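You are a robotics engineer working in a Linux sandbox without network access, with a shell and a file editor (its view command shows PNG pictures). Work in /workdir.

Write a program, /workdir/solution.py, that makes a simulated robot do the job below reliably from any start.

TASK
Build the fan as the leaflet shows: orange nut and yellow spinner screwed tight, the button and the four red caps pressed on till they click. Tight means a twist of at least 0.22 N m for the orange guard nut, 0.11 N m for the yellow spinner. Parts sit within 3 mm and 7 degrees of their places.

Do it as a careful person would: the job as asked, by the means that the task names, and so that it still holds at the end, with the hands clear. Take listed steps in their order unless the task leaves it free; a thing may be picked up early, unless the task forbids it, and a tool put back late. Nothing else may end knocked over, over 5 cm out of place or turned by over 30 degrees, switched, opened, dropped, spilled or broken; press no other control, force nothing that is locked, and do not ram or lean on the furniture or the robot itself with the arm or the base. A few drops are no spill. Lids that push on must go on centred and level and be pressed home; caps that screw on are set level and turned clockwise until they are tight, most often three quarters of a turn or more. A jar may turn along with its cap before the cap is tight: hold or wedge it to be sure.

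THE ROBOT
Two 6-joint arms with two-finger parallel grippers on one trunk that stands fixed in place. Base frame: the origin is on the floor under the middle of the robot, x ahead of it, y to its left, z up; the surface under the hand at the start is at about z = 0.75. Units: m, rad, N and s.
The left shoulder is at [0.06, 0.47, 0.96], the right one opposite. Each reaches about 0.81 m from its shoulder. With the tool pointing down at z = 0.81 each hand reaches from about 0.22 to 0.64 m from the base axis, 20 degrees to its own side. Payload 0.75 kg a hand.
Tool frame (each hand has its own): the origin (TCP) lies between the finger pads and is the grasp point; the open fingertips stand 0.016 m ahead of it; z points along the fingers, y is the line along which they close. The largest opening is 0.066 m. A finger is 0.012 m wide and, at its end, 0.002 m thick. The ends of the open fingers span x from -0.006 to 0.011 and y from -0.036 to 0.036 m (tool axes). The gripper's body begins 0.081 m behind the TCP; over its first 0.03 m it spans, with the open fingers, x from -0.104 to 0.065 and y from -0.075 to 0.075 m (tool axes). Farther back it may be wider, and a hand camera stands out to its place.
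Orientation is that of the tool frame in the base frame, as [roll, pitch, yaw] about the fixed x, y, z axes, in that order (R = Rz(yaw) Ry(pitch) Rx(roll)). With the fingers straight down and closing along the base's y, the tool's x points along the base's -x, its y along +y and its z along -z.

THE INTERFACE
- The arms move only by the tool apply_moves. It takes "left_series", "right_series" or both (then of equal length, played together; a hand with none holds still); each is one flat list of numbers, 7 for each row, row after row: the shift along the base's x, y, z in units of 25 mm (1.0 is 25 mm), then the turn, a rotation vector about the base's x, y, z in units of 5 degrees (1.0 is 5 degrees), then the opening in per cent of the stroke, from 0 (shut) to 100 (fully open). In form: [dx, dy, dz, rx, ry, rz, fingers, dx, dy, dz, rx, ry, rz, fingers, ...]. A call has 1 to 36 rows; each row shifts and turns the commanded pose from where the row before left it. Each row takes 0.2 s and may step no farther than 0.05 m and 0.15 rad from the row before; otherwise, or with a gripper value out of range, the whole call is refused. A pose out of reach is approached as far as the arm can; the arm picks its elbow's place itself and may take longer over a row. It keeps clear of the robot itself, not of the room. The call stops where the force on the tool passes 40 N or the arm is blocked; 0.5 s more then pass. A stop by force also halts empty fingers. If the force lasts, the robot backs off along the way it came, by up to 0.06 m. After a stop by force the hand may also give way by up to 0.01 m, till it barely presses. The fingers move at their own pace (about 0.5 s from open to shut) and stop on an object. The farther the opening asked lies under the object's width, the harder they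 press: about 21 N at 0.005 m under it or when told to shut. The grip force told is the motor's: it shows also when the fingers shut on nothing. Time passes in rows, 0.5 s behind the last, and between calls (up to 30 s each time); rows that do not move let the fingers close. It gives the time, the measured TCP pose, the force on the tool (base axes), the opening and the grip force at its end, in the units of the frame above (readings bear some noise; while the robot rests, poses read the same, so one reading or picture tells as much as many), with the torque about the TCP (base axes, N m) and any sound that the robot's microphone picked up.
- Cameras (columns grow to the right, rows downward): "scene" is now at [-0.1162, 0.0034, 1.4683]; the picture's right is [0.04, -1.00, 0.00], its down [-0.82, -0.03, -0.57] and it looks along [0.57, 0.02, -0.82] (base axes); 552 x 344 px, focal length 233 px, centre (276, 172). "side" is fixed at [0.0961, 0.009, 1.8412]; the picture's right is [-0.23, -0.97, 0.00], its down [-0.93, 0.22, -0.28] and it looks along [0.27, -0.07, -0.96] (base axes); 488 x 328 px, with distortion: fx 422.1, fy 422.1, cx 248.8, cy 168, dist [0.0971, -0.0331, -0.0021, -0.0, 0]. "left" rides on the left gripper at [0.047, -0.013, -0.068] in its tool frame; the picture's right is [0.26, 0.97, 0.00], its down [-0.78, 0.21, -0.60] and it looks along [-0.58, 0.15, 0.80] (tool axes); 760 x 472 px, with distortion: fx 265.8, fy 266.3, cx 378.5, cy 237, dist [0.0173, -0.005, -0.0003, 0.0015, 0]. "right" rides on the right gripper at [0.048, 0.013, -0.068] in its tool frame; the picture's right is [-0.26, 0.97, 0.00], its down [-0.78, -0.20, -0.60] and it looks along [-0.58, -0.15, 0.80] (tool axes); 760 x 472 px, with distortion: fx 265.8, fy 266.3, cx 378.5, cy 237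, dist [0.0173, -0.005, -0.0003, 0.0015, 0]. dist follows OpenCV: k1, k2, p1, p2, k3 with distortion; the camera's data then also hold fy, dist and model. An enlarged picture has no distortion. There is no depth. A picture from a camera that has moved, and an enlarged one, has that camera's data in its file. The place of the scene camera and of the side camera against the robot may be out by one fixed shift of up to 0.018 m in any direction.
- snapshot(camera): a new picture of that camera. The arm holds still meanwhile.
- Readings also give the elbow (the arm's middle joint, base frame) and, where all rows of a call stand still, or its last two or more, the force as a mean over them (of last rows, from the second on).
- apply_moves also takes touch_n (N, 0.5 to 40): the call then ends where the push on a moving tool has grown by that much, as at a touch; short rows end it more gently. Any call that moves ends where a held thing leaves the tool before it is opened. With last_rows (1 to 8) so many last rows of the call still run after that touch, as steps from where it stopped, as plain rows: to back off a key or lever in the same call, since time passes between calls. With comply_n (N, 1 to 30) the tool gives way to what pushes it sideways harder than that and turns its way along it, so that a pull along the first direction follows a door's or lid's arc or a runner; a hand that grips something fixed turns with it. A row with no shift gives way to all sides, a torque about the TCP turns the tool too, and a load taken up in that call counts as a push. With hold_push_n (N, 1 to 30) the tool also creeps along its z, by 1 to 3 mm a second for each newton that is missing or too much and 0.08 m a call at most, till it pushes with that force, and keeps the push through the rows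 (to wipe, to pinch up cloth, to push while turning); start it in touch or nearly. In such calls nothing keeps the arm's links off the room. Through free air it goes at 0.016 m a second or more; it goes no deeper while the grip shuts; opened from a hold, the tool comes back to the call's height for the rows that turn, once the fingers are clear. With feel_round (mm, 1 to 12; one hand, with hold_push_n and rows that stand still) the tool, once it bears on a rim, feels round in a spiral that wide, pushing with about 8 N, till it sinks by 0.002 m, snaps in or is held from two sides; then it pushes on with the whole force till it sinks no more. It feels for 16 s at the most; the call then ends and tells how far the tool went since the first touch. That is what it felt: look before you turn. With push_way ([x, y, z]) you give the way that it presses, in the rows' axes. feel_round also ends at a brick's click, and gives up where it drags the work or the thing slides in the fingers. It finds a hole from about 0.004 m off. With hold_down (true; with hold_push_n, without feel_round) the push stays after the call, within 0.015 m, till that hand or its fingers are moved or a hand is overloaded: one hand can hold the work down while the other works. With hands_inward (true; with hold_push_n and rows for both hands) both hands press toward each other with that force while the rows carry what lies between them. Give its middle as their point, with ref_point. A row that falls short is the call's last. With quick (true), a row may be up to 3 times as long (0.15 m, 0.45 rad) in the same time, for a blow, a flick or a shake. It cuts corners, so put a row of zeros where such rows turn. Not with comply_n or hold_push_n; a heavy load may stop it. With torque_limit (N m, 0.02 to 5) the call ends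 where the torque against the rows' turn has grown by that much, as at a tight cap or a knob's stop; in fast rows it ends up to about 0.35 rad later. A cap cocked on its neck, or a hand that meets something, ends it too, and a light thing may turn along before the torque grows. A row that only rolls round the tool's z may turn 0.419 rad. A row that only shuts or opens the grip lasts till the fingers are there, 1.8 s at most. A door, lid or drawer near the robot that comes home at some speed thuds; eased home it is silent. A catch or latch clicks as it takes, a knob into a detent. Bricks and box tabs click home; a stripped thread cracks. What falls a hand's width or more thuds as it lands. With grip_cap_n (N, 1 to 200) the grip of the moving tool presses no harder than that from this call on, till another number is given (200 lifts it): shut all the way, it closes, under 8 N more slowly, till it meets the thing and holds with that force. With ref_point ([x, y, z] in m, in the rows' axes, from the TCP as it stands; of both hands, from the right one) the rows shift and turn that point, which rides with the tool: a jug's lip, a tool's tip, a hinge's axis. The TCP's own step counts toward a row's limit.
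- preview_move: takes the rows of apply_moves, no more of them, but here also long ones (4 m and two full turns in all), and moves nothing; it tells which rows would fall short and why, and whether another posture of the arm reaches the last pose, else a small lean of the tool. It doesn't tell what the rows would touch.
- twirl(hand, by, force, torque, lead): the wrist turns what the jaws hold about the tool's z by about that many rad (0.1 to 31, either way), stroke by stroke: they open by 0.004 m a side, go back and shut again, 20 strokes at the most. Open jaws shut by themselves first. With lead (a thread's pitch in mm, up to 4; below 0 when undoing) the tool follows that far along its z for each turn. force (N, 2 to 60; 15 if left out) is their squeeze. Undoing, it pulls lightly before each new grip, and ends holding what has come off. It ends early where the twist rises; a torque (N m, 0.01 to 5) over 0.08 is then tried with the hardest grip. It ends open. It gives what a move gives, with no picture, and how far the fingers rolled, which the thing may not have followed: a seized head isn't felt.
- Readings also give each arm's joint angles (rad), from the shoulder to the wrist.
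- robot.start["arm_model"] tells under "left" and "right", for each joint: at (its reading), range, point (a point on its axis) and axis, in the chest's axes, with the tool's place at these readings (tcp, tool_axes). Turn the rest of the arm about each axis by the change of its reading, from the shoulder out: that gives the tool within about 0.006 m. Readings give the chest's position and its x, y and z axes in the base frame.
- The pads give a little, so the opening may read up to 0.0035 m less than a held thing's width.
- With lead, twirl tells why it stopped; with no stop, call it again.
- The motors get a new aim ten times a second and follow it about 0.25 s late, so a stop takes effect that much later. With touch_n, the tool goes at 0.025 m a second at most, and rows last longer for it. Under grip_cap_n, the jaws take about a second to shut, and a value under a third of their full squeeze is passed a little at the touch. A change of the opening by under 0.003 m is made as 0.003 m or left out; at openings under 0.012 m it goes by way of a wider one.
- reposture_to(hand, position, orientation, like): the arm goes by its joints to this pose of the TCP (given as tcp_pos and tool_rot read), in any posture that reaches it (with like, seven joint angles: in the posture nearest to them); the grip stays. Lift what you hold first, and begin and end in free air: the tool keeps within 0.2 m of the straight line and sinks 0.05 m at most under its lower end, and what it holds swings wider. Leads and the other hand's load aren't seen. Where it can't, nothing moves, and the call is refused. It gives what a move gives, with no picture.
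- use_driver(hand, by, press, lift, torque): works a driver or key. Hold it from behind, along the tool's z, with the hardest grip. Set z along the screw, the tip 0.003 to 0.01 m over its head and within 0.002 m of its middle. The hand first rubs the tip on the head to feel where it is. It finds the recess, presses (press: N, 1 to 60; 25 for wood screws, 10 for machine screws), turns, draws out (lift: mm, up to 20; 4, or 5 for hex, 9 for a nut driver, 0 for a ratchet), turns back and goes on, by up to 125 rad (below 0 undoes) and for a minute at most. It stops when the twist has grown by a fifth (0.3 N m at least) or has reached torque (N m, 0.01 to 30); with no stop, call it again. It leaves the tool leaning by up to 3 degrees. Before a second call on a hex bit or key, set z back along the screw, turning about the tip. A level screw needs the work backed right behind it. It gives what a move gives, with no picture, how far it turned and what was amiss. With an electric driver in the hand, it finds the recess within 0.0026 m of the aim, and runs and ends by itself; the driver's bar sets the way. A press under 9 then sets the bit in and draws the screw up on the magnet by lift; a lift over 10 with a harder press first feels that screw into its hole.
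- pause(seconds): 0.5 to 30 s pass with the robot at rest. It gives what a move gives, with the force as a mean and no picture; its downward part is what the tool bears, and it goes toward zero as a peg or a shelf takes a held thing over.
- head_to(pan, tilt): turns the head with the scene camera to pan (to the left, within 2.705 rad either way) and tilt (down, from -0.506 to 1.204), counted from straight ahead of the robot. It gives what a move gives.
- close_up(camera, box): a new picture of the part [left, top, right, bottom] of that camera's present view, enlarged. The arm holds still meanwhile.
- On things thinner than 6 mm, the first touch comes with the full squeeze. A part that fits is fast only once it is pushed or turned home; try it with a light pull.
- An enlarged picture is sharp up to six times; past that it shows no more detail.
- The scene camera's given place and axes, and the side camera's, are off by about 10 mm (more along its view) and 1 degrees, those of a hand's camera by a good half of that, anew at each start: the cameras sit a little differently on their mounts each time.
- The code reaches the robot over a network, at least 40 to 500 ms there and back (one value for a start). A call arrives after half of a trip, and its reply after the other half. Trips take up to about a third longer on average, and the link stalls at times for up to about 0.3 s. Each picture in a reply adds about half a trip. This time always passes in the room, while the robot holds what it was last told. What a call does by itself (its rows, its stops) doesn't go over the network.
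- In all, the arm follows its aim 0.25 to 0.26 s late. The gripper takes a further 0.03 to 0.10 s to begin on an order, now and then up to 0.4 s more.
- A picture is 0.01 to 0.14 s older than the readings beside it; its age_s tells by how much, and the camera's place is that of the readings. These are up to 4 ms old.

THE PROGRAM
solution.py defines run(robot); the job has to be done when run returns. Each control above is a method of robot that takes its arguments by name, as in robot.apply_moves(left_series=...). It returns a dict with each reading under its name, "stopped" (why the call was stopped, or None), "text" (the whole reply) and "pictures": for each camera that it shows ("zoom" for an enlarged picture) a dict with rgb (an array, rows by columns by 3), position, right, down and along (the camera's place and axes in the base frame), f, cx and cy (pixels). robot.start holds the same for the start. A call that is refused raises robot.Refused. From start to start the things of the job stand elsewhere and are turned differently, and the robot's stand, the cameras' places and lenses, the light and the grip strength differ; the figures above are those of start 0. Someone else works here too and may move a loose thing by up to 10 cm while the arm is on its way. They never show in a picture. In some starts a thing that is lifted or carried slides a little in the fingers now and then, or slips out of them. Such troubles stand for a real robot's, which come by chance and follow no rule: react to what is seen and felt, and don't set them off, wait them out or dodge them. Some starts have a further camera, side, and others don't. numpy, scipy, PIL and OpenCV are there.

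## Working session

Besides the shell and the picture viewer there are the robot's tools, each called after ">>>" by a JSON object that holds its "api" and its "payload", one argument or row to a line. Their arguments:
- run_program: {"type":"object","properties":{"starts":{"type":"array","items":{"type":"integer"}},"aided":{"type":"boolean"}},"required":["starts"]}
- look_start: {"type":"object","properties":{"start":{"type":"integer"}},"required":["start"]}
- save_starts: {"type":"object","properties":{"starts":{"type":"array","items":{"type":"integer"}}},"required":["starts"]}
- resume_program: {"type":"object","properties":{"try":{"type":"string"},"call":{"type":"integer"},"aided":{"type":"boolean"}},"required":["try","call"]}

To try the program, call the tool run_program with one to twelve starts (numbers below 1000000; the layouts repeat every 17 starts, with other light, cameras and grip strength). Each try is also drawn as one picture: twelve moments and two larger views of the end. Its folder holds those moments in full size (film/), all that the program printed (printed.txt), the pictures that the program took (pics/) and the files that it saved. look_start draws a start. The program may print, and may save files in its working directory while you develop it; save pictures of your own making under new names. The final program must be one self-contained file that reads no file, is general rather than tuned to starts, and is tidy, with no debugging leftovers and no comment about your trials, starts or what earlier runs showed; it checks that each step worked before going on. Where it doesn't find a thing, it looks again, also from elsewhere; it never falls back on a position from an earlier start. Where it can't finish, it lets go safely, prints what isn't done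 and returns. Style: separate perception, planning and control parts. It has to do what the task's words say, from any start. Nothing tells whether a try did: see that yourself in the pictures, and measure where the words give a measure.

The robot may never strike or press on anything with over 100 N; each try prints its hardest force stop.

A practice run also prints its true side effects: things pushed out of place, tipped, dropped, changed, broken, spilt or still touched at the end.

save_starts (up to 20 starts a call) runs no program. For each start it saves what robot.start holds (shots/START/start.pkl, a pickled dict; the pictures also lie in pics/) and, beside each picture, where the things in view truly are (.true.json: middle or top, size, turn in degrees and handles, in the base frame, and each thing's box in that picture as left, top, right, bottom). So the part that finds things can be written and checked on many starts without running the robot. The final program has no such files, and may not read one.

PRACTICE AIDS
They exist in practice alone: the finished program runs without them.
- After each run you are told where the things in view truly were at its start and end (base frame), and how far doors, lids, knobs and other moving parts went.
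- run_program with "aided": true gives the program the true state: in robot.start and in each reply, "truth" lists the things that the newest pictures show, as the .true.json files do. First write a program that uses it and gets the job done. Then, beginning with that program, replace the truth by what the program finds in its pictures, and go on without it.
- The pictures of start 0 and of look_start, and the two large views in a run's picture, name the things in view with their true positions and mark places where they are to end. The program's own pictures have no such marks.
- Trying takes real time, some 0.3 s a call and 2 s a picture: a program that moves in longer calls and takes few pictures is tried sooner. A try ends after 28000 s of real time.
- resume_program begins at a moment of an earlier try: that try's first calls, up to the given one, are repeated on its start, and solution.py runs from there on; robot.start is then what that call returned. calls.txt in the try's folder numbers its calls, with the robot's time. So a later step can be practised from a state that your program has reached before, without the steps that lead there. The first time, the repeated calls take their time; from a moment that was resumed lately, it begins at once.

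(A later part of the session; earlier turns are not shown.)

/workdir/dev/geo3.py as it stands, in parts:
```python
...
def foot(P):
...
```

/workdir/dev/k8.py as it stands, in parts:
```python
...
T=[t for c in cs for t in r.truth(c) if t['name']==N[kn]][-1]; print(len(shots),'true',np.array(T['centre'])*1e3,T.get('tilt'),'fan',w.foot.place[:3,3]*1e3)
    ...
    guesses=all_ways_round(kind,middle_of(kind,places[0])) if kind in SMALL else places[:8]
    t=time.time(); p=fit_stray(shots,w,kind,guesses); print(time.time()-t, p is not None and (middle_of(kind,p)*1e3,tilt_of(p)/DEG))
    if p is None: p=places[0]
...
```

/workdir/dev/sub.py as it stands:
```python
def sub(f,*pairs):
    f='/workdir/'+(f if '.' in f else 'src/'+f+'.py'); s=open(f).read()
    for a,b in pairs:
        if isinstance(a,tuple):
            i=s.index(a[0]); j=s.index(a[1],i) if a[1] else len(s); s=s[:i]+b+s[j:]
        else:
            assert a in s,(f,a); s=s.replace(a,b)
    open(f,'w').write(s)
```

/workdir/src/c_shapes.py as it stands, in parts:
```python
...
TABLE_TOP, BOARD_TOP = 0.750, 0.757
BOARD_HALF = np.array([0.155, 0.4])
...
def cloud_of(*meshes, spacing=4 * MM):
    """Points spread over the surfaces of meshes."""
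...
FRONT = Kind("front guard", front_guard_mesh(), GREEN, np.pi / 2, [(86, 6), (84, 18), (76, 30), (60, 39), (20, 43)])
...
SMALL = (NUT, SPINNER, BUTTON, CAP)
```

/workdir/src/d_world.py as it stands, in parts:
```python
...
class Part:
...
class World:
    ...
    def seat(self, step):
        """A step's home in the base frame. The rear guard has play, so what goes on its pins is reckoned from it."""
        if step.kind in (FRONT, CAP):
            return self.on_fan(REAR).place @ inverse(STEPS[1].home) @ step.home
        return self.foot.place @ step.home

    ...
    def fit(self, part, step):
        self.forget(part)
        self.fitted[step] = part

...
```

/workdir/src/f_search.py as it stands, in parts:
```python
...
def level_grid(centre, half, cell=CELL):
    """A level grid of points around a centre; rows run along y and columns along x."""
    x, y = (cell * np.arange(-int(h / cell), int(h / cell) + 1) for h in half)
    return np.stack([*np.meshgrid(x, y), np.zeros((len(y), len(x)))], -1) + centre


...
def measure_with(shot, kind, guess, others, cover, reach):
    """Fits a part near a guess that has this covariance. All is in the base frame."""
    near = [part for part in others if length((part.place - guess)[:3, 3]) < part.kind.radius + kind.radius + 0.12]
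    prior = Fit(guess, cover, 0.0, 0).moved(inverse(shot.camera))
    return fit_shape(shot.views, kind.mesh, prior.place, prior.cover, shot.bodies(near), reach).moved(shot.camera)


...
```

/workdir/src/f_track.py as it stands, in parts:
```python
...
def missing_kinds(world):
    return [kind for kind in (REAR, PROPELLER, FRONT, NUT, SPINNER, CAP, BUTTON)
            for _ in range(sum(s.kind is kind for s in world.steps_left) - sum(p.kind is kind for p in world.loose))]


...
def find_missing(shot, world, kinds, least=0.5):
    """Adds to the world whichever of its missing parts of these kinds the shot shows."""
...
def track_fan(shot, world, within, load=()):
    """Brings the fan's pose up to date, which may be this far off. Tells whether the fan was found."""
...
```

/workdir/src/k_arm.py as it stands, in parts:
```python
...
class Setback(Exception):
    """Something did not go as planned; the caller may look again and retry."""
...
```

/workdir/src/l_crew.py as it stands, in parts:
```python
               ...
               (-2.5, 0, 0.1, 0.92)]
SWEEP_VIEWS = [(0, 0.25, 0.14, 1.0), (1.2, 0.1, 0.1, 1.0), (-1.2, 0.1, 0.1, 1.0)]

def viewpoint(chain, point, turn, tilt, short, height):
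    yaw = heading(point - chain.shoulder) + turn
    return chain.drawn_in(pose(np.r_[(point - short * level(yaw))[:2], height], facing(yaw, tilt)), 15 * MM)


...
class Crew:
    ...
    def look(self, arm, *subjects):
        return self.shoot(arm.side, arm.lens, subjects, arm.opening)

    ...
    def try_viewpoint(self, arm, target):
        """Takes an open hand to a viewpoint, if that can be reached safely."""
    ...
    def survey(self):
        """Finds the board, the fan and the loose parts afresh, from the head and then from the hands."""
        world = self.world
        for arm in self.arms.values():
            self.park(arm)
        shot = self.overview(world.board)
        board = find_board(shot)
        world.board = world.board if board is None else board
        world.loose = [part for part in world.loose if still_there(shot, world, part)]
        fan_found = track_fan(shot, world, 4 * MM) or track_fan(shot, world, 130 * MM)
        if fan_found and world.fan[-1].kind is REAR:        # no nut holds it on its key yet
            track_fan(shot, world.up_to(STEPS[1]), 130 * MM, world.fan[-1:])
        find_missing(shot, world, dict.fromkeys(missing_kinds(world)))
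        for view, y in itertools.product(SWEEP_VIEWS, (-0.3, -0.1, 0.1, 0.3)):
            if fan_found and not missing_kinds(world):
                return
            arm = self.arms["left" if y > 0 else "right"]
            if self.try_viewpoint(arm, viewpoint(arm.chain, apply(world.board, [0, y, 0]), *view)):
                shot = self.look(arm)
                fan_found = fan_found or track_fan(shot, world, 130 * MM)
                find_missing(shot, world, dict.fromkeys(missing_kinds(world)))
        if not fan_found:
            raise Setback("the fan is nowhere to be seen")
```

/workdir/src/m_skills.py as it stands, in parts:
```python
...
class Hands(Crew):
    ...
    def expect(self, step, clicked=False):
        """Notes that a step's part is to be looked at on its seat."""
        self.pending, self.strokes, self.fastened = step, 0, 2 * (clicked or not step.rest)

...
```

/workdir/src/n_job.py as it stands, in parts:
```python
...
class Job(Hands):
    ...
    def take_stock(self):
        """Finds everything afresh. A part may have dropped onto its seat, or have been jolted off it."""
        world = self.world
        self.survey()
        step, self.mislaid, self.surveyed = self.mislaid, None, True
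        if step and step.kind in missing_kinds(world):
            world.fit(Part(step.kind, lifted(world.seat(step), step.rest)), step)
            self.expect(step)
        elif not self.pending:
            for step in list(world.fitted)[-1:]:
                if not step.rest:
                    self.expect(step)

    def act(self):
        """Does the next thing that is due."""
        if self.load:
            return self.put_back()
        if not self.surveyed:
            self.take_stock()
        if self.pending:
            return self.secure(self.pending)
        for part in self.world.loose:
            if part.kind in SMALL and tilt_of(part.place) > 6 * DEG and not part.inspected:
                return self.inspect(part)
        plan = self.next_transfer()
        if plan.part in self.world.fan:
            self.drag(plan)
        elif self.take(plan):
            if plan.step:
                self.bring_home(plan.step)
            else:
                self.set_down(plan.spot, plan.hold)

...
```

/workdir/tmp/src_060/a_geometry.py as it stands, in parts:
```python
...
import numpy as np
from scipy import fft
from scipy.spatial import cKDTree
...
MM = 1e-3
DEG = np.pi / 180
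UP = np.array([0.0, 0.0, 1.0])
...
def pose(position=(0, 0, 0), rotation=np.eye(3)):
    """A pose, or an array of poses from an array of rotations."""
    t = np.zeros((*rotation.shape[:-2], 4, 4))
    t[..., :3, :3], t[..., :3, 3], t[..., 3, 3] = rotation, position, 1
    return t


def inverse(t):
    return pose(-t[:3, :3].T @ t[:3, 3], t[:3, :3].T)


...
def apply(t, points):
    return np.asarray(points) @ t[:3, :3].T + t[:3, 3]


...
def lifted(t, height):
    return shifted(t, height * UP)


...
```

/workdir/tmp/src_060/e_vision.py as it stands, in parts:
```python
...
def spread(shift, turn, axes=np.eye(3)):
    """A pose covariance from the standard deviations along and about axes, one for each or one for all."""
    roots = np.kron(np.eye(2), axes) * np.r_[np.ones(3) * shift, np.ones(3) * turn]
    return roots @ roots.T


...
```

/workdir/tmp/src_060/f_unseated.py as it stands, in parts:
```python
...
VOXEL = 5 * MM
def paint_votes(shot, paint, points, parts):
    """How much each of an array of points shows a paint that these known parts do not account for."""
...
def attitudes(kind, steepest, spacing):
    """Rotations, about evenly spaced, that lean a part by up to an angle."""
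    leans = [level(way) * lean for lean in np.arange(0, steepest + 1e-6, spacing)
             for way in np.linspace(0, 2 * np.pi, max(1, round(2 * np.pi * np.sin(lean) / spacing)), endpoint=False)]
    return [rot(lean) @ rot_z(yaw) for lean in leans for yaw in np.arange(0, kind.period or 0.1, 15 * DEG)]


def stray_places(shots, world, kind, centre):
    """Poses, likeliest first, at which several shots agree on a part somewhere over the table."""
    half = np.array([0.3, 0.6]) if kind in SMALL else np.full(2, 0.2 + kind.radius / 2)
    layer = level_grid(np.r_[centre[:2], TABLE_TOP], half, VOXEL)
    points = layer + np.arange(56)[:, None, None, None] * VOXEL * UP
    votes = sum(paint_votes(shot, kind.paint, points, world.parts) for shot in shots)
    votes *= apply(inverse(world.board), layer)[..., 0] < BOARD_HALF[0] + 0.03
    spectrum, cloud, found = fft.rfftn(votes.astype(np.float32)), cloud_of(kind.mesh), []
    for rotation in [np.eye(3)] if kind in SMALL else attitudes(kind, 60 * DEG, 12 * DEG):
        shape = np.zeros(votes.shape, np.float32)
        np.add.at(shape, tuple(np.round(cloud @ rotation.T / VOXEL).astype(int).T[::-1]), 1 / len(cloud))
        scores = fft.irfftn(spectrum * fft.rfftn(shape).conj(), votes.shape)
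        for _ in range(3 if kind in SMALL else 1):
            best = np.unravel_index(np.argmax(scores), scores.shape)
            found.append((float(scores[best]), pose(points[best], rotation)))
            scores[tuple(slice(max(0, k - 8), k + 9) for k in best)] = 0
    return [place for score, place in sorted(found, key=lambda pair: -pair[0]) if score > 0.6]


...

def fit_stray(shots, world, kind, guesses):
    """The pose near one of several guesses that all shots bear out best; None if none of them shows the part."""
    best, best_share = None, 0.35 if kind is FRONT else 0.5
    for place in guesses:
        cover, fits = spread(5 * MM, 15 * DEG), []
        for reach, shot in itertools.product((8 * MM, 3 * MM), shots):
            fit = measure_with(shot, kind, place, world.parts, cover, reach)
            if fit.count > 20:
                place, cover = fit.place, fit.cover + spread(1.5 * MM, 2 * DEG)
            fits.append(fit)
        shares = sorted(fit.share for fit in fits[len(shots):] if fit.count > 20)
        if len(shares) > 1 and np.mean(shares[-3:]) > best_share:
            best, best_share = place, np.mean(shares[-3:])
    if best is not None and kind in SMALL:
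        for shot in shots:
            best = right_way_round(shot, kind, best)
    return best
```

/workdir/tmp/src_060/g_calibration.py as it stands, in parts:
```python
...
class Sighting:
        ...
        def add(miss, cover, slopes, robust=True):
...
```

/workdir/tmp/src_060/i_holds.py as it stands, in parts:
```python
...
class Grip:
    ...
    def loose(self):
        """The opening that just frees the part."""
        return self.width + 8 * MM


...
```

View /workdir/tmp/m_propeller.png

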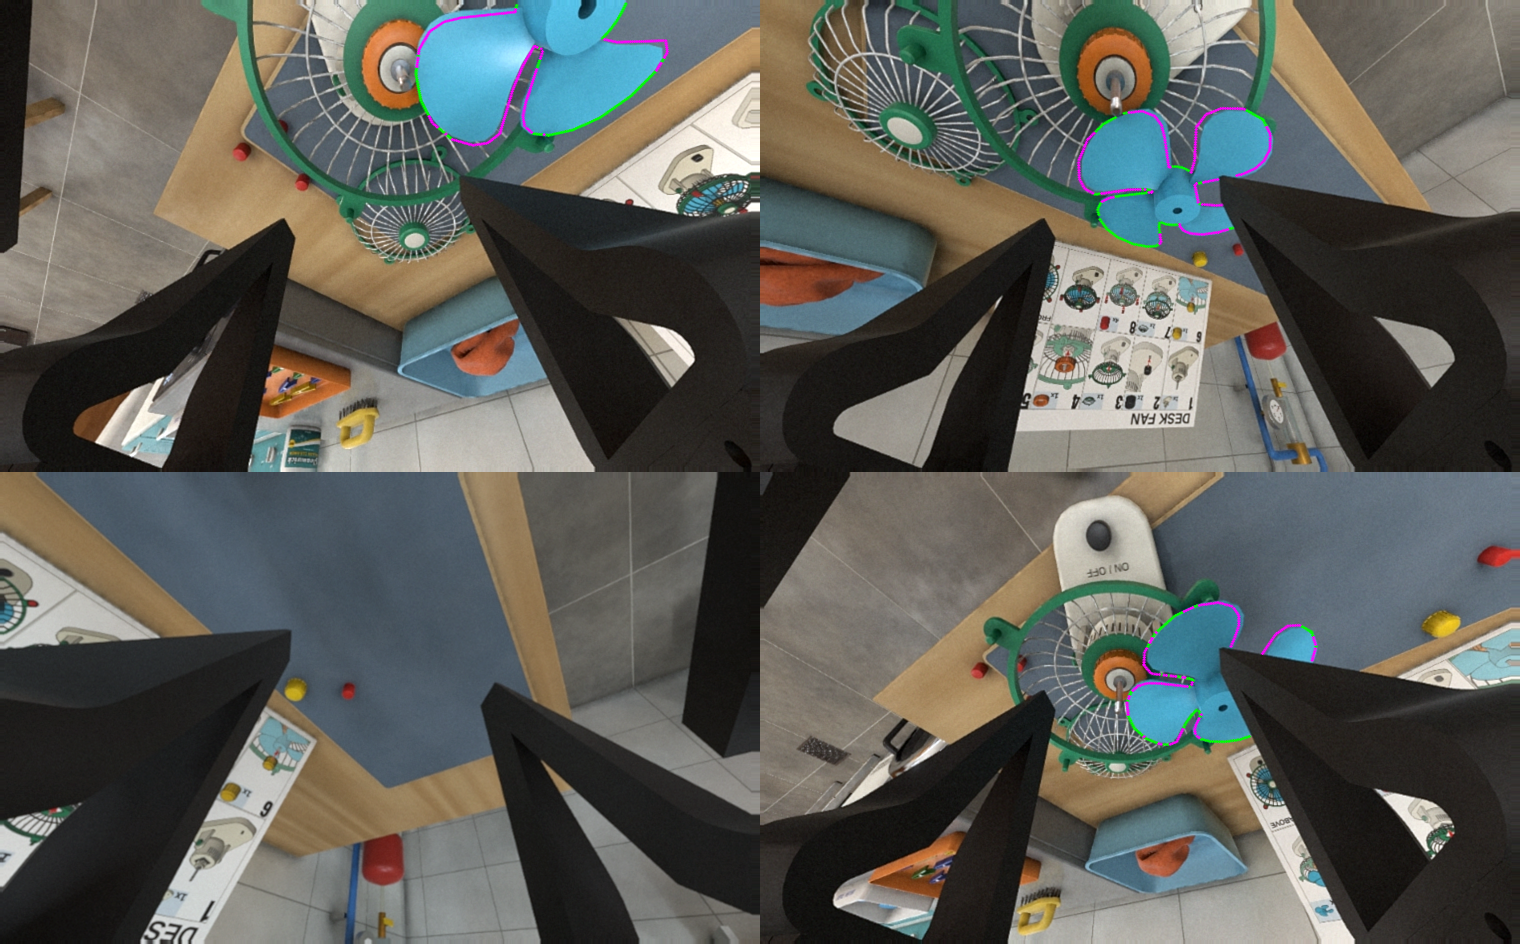

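```bash
cd /workdir; cat > tmp/ed.py <<'E'
exec(open('/workdir/dev/sub.py').read())
sub('f_unseated',(('def stray_places','def fit_stray'),'''def stray_guesses(shots, world, kind):
    """Rough poses for a part at the place over the board where the shots agree best on its paint."""
    layer = level_grid(np.r_[world.board[:2, 3], TABLE_TOP], BOARD_HALF + 0.1, VOXEL)
    points = layer + np.arange(56)[:, None, None, None] * VOXEL * UP
    votes = np.maximum(sum(paint_votes(shot, kind.paint, points, world.parts) for shot in shots) - 1.5, 0)
    votes *= apply(inverse(world.board), layer)[..., 0] < BOARD_HALF[0] + 0.03
    peak = np.unravel_index(np.argmax(ndimage.gaussian_filter(votes, 0.6 * kind.radius / VOXEL)), votes.shape)
    if kind in SMALL:
        return [pose(points[peak] - kind.height / 2 * turn[:, 2], turn) for turn in attitudes(kind, 90 * DEG, 30 * DEG)]
    span = int(1.7 * kind.radius / VOXEL)
    window = (slice(None), *(slice(max(0, k - span), k + span) for k in peak[1:]))
    votes, points = votes[window].astype(np.float32), points[window]
    spectrum, cloud, found = fft.rfftn(votes), cloud_of(kind.mesh), []
    for rotation in attitudes(kind, 60 * DEG, 12 * DEG):
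        shape = np.zeros_like(votes)
        np.add.at(shape, tuple(np.round(cloud @ rotation.T / VOXEL).astype(int).T[::-1]), 1)
        scores = fft.irfftn(spectrum * fft.rfftn(shape).conj(), votes.shape)
        found.append((scores.max(), pose(points[np.unravel_index(np.argmax(scores), scores.shape)], rotation)))
    return [place for score, place in sorted(found, key=lambda pair: -pair[0])[:8]]


'''),
(('def fit_stray',None),'''def find_stray(shots, world, kind):
    """The pose of a part that lies on top of something; None unless several shots bear it out."""
    best, best_share = None, 0.35 if kind is FRONT else 0.5
    for place in stray_guesses(shots, world, kind):
        cover, fits = spread(5 * MM, 15 * DEG), []
        for reach, shot in itertools.product((8 * MM, 3 * MM), shots):
            fits.append(measure_with(shot, kind, place, world.parts, cover, reach))
            if fits[-1].count > 20:
                place, cover = fits[-1].place, fits[-1].cover + spread(1.5 * MM, 2 * DEG)
        shares = sorted(fit.share for fit in fits[len(shots):] if fit.count > 20)
        if len(shares) > 1 and np.mean(shares[-3:]) > best_share:
            best, best_share = place, np.mean(shares[-3:])
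    return best
'''))
sub('l_crew',('''        """Finds the board, the fan and the loose parts afresh, from the head and then from the hands."""''','''        """Finds the board, the fan and the loose parts afresh, from the head and then from the hands. Gives the shots."""'''),
(('''        for view, y in itertools.product(SWEEP''',None),'''        shots = [shot]
        for view, y in itertools.product(SWEEP_VIEWS, (-0.3, -0.1, 0.1, 0.3)):
            if fan_found and not missing_kinds(world):
                break
            arm = self.arms["left" if y > 0 else "right"]
            if self.try_viewpoint(arm, viewpoint(arm.chain, apply(world.board, [0, y, 0]), *view)):
                shots.append(self.look(arm))
                fan_found = fan_found or track_fan(shots[-1], world, 130 * MM)
                find_missing(shots[-1], world, dict.fromkeys(missing_kinds(world)))
        if not fan_found:
            raise Setback("the fan is nowhere to be seen")
        return shots

    def seek_strays(self, shots):
        """Looks down at the fan from all round, and adds to the world the missing parts that lie on top of something."""
        world = self.world
        for arm, view in itertools.product(self.arms.values(), FAN_VIEWS):
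            if self.try_viewpoint(arm, viewpoint(arm.chain, world.foot.place[:3, 3], *view)):
                shots.append(self.look(arm))
        for kind in dict.fromkeys(missing_kinds(world)):
            place = find_stray(shots, world, kind)
            if place is not None:
                world.loose.append(Part(kind, place))
'''),
('''SWEEP_VIEWS = [''','''FAN_VIEWS = [(0, 0.1, 0.03, 1.03), (1.3, 0.1, 0.03, 1.03), (-1.3, 0.1, 0.03, 1.03)]
SWEEP_VIEWS = ['''))
sub('n_job',(('''        """Finds everything afresh.''','''    def act(self'''),'''        """Finds everything afresh. A part may have dropped onto its seat or onto something, or been jolted off its seat."""
        world, shots = self.world, self.survey()
        step, self.mislaid, self.surveyed = self.mislaid, None, True
        if step and step.kind in missing_kinds(world):
            world.fit(Part(step.kind, lifted(world.seat(step), step.rest)), step)
            return self.expect(step)
        if missing_kinds(world):
            self.seek_strays(shots)
        for step in list(world.fitted)[-1:]:
            if not step.rest and not self.pending:
                self.expect(step)

'''))
E
python tmp/ed.py; grep -n "^import\|^from" src/a_geometry.py; sed -i 's/^from scipy import fft$/from scipy import fft, ndimage/' src/a_geometry.py; sed -n 1,30p src/a_geometry.py
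sed -i 's/^t=time.time(); places=stray_places.*/t=time.time(); places=stray_guesses(shots,w,kind); print(time.time()-t)/; /guesses=all_ways_round/d; s/fit_stray(shots,w,kind,guesses)/find_stray(shots,w,kind)/' dev/k8.py
(python dev/k8.py 058_start7 562 595 spinner > tmp/a.txt 2>&1 & python dev/k8.py 054_start2 512 546 propeller > tmp/b.txt 2>&1; wait); cat tmp/a.txt tmp/b.txt | cut -c1-200
```

```text
6:import contextlib
7:import functools
8:import itertools
9:from dataclasses import dataclass, field, replace
11:import cv2
12:import numpy as np
13:from scipy import fft
14:from scipy.spatial import cKDTree
15:from scipy.spatial.transform import Rotation
"""Builds the desk fan as its leaflet shows.

The file has four parts: geometry and part shapes, perception, planning and control.
Lengths are in metres and angles in radians; a pose is a 4 x 4 matrix.
"""
import contextlib
import functools
import itertools
from dataclasses import dataclass, field, replace

import cv2
import numpy as np
from scipy import fft, ndimage
from scipy.spatial import cKDTree
from scipy.spatial.transform import Rotation

# ======================================================================================
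# Geometry
# ======================================================================================

MM = 1e-3
DEG = np.pi / 180
UP = np.array([0.0, 0.0, 1.0])


def unit(v):
    v = np.asarray(v, float)
    return v / np.maximum(np.linalg.norm(v, axis=-1, keepdims=True), 1e-12)


13 true [370. -66. 869.] 87 fan [409.6 -67.9 757.6]
4.2743821144104
[370. -75. 880.] 0.0
[370. -75. 880.] 29.999999999999996
[370. -75. 880.] 29.99999999999999
[370. -75. 880.] 29.99999999999999
[370. -75. 880.] 29.999999999999996
19.335801601409912 (array([373.7, -81.8, 879.4]), 50.624242731330725)
13 true [437.  11. 909.] 5 fan [405.2 -60.4 757. ]
4.79923939704895
[437.5   6.5 908.7] 12.0
[430.  10. 909.] 0.0
[437.5   6.5 903.7] 12.0
[432.5   8.5 908.7] 12.0
[435.  10. 904.] 0.0
22.320584297180176 (array([433.1,   9.7, 909.3]), 4.835862097758263)
```

```bash
cd /workdir && ls && wc -l src/*.py && ls dev && ls -d runs/* 2>/dev/null | tail -20
```

```text
dev
pics
runs
shots
solution.py
src
start0
tmp
   142 src/a_geometry.py
    73 src/b_mesh.py
   128 src/c_shapes.py
   115 src/d_kin.py
   118 src/d_world.py
   236 src/e_vision.py
   123 src/f_search.py
   259 src/f_track.py
    64 src/f_unseated.py
   131 src/g_calibration.py
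   134 src/h_room.py
   297 src/i_holds.py
   167 src/j_station.py
   226 src/k_arm.py
   191 src/l_crew.py
   346 src/m_skills.py
   145 src/n_job.py
  2895 total
aims.py
aims2.py
aims3.py
aims4.py
aims5.py
body.py
build.py
c1.py
c2.py
cal16.py
calls.py
ctl0.py
drift.py
drift2.py
e1.py
e10.py
e2.py
e3.py
e4.py
e5.py
e6.py
e7.py
e8.py
e9.py
foot2.py
fr.py
fr2.py
fr3.py
fr4.py
fr5.py
fr6.py
fr7.py
fr8.py
geo.py
geo1.py
geo2.py
geo3.py
geo4.py
geo5.py
geo6.py
h0.py
h0x.py
k1.py
k2.py
k3.py
k4.py
k5.py
k6.py
k7.py
k8.py
kin1.py
kin_old.py
lay.py
lib0.py
lifts.py
mk0.py
mont.py
nudges.py
off.py
p1.py
p10.py
p11.py
p12.py
p13.py
p14.py
p15.py
p16.py
p17.py
p2.py
p3.py
p4.py
p5.py
p6.py
p7.py
p8.py
p9.py
plan1.py
plot.py
q1.py
q2.py
rep.py
s1.py
strokes.py
sub.py
t1.py
t2.py
tight.py
tr.py
twist.py
txt.py
v1.py
v2.py
v3.py
view.py
wrap.py
x_body.py
x_feel.py
y1.py
y2.py
runs/060_start18
runs/060_start19
runs/060_start20
runs/060_start21
runs/060_start22
runs/060_start23
runs/061_start18
runs/062_start18
runs/063_start24
runs/063_start25
runs/063_start26
runs/063_start27
runs/063_start28
runs/063_start29
runs/063_start30
runs/063_start31
runs/063_start32
runs/063_start33
runs/063_start34
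runs/063_start35
```

```bash
cd /workdir && cat src/n_job.py
```

```text
# ======================================================================================
# Control: the job
# ======================================================================================

MOST_ACTIONS = 70
MOST_SETBACKS = 16


class Job(Hands):
    """Works through the leaflet, and picks up again after setbacks."""

    def __init__(self, robot):
        super().__init__(robot)
        self.station = None         # where the fan is to be built
        self.surveyed = False

    @property
    def undone(self):
        return [self.pending] * bool(self.pending) + (self.world.steps_left if self.world else STEPS)

    def next_transfer(self):
        world, kind = self.world, self.world.steps_left[0].kind
        if not any(part.kind is kind for part in world.loose):
            raise Setback(f"the {kind.name} is nowhere to be seen")
        if self.station is not None:
            if stands_at(world, self.station):
                self.station = world.foot.place
            plan = plan_next(self.chains, world, self.station)
            if plan.part:
                return plan
        self.station = plan_station(self.chains, world)
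        plan = plan_next(self.chains, world, self.station)
        if not plan.part:
            raise Setback(f"no way is found to fit the {kind.name}")
        return plan

    def secure(self, step):
        """Looks at a part on its seat, and screws or presses it home if it is not there yet."""
        height = self.height_on_seat(step)
        if height is None:
            self.pending = None
            raise Setback(f"the {step.kind.name} is not on its seat")
        if self.fastened > (height > 2.5 * MM):
            self.pending = None
        elif step.twist:
            self.screw_on(step)
        else:
            self.push_on(step)

    def take_stock(self):
        """Finds everything afresh. A part may have dropped onto its seat or onto something, or been jolted off its seat."""
        world, shots = self.world, self.survey()
        step, self.mislaid, self.surveyed = self.mislaid, None, True
        if step and step.kind in missing_kinds(world):
            world.fit(Part(step.kind, lifted(world.seat(step), step.rest)), step)
            return self.expect(step)
        if missing_kinds(world):
            self.seek_strays(shots)
        for step in list(world.fitted)[-1:]:
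            if not step.rest and not self.pending:
                self.expect(step)

    def act(self):
        """Does the next thing that is due."""
        if self.load:
            return self.put_back()
        if not self.surveyed:
            self.take_stock()
        if self.pending:
            return self.secure(self.pending)
        for part in self.world.loose:
            if part.kind in SMALL and tilt_of(part.place) > 6 * DEG and not part.inspected:
                return self.inspect(part)
        plan = self.next_transfer()
        if plan.part in self.world.fan:
            self.drag(plan)
        elif self.take(plan):
            if plan.step:
                self.bring_home(plan.step)
            else:
                self.set_down(plan.spot, plan.hold)

    def put_back(self):
        """Leaves the part in the hand on the board, or on whatever is under it if there is no way to the board."""
        load = self.load
        self.surveyed = False
        plan = plan_unloading(load.arm.chain, self.world, load.plan)
        try:
            if plan.part:
                self.set_down(plan.spot, plan.hold)
        finally:
            if self.load:
                load.arm.push(2, MOST_ROWS * ROW_TIME)
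                self.let_go(load.arm, FULL_OPENING)

    def recover(self):
        """Frees the hands from whatever they were at."""
        self.surveyed = False
        if self.load and not self.load.arm.holds(self.load.kind):
            self.mislaid, self.load = self.load.plan.step, None
        obstacles = Obstacles(self.world)
        for arm in self.arms.values():
            with contextlib.suppress(Setback):
                if self.load and arm is self.load.arm:
                    arm.ease()
                    self.lift_clear()
                elif obstacles.room(arm.chain, arm.tool, arm.opening) < 10 * MM:
                    self.let_go(arm, min(FULL_OPENING, arm.opening + 8 * MM))

    def work(self):
        setbacks = 0
        for _ in range(MOST_ACTIONS):
            if not self.undone or setbacks > MOST_SETBACKS:
                break
            try:
                self.act()
            except Setback as setback:
                print(f"Setback: {setback}.")
                setbacks += 1
                self.recover()

    def finish(self):
        """Leaves nothing in the hands and takes them clear of the work."""
        with contextlib.suppress(Setback):
            if self.load:
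                self.put_back()
        self.recover()
        for arm in self.arms.values():
            with contextlib.suppress(Setback):
                self.park(arm)


def run(robot):
    job = Job(robot)
    try:
        job.begin()
        job.work()
        job.finish()
    except Setback as setback:
        print(f"Stopped: {setback}.")
    if job.undone:
        print("Not done: " + ", ".join(step.kind.name for step in job.undone) + ".")
    else:
        print("The fan is built.")
```

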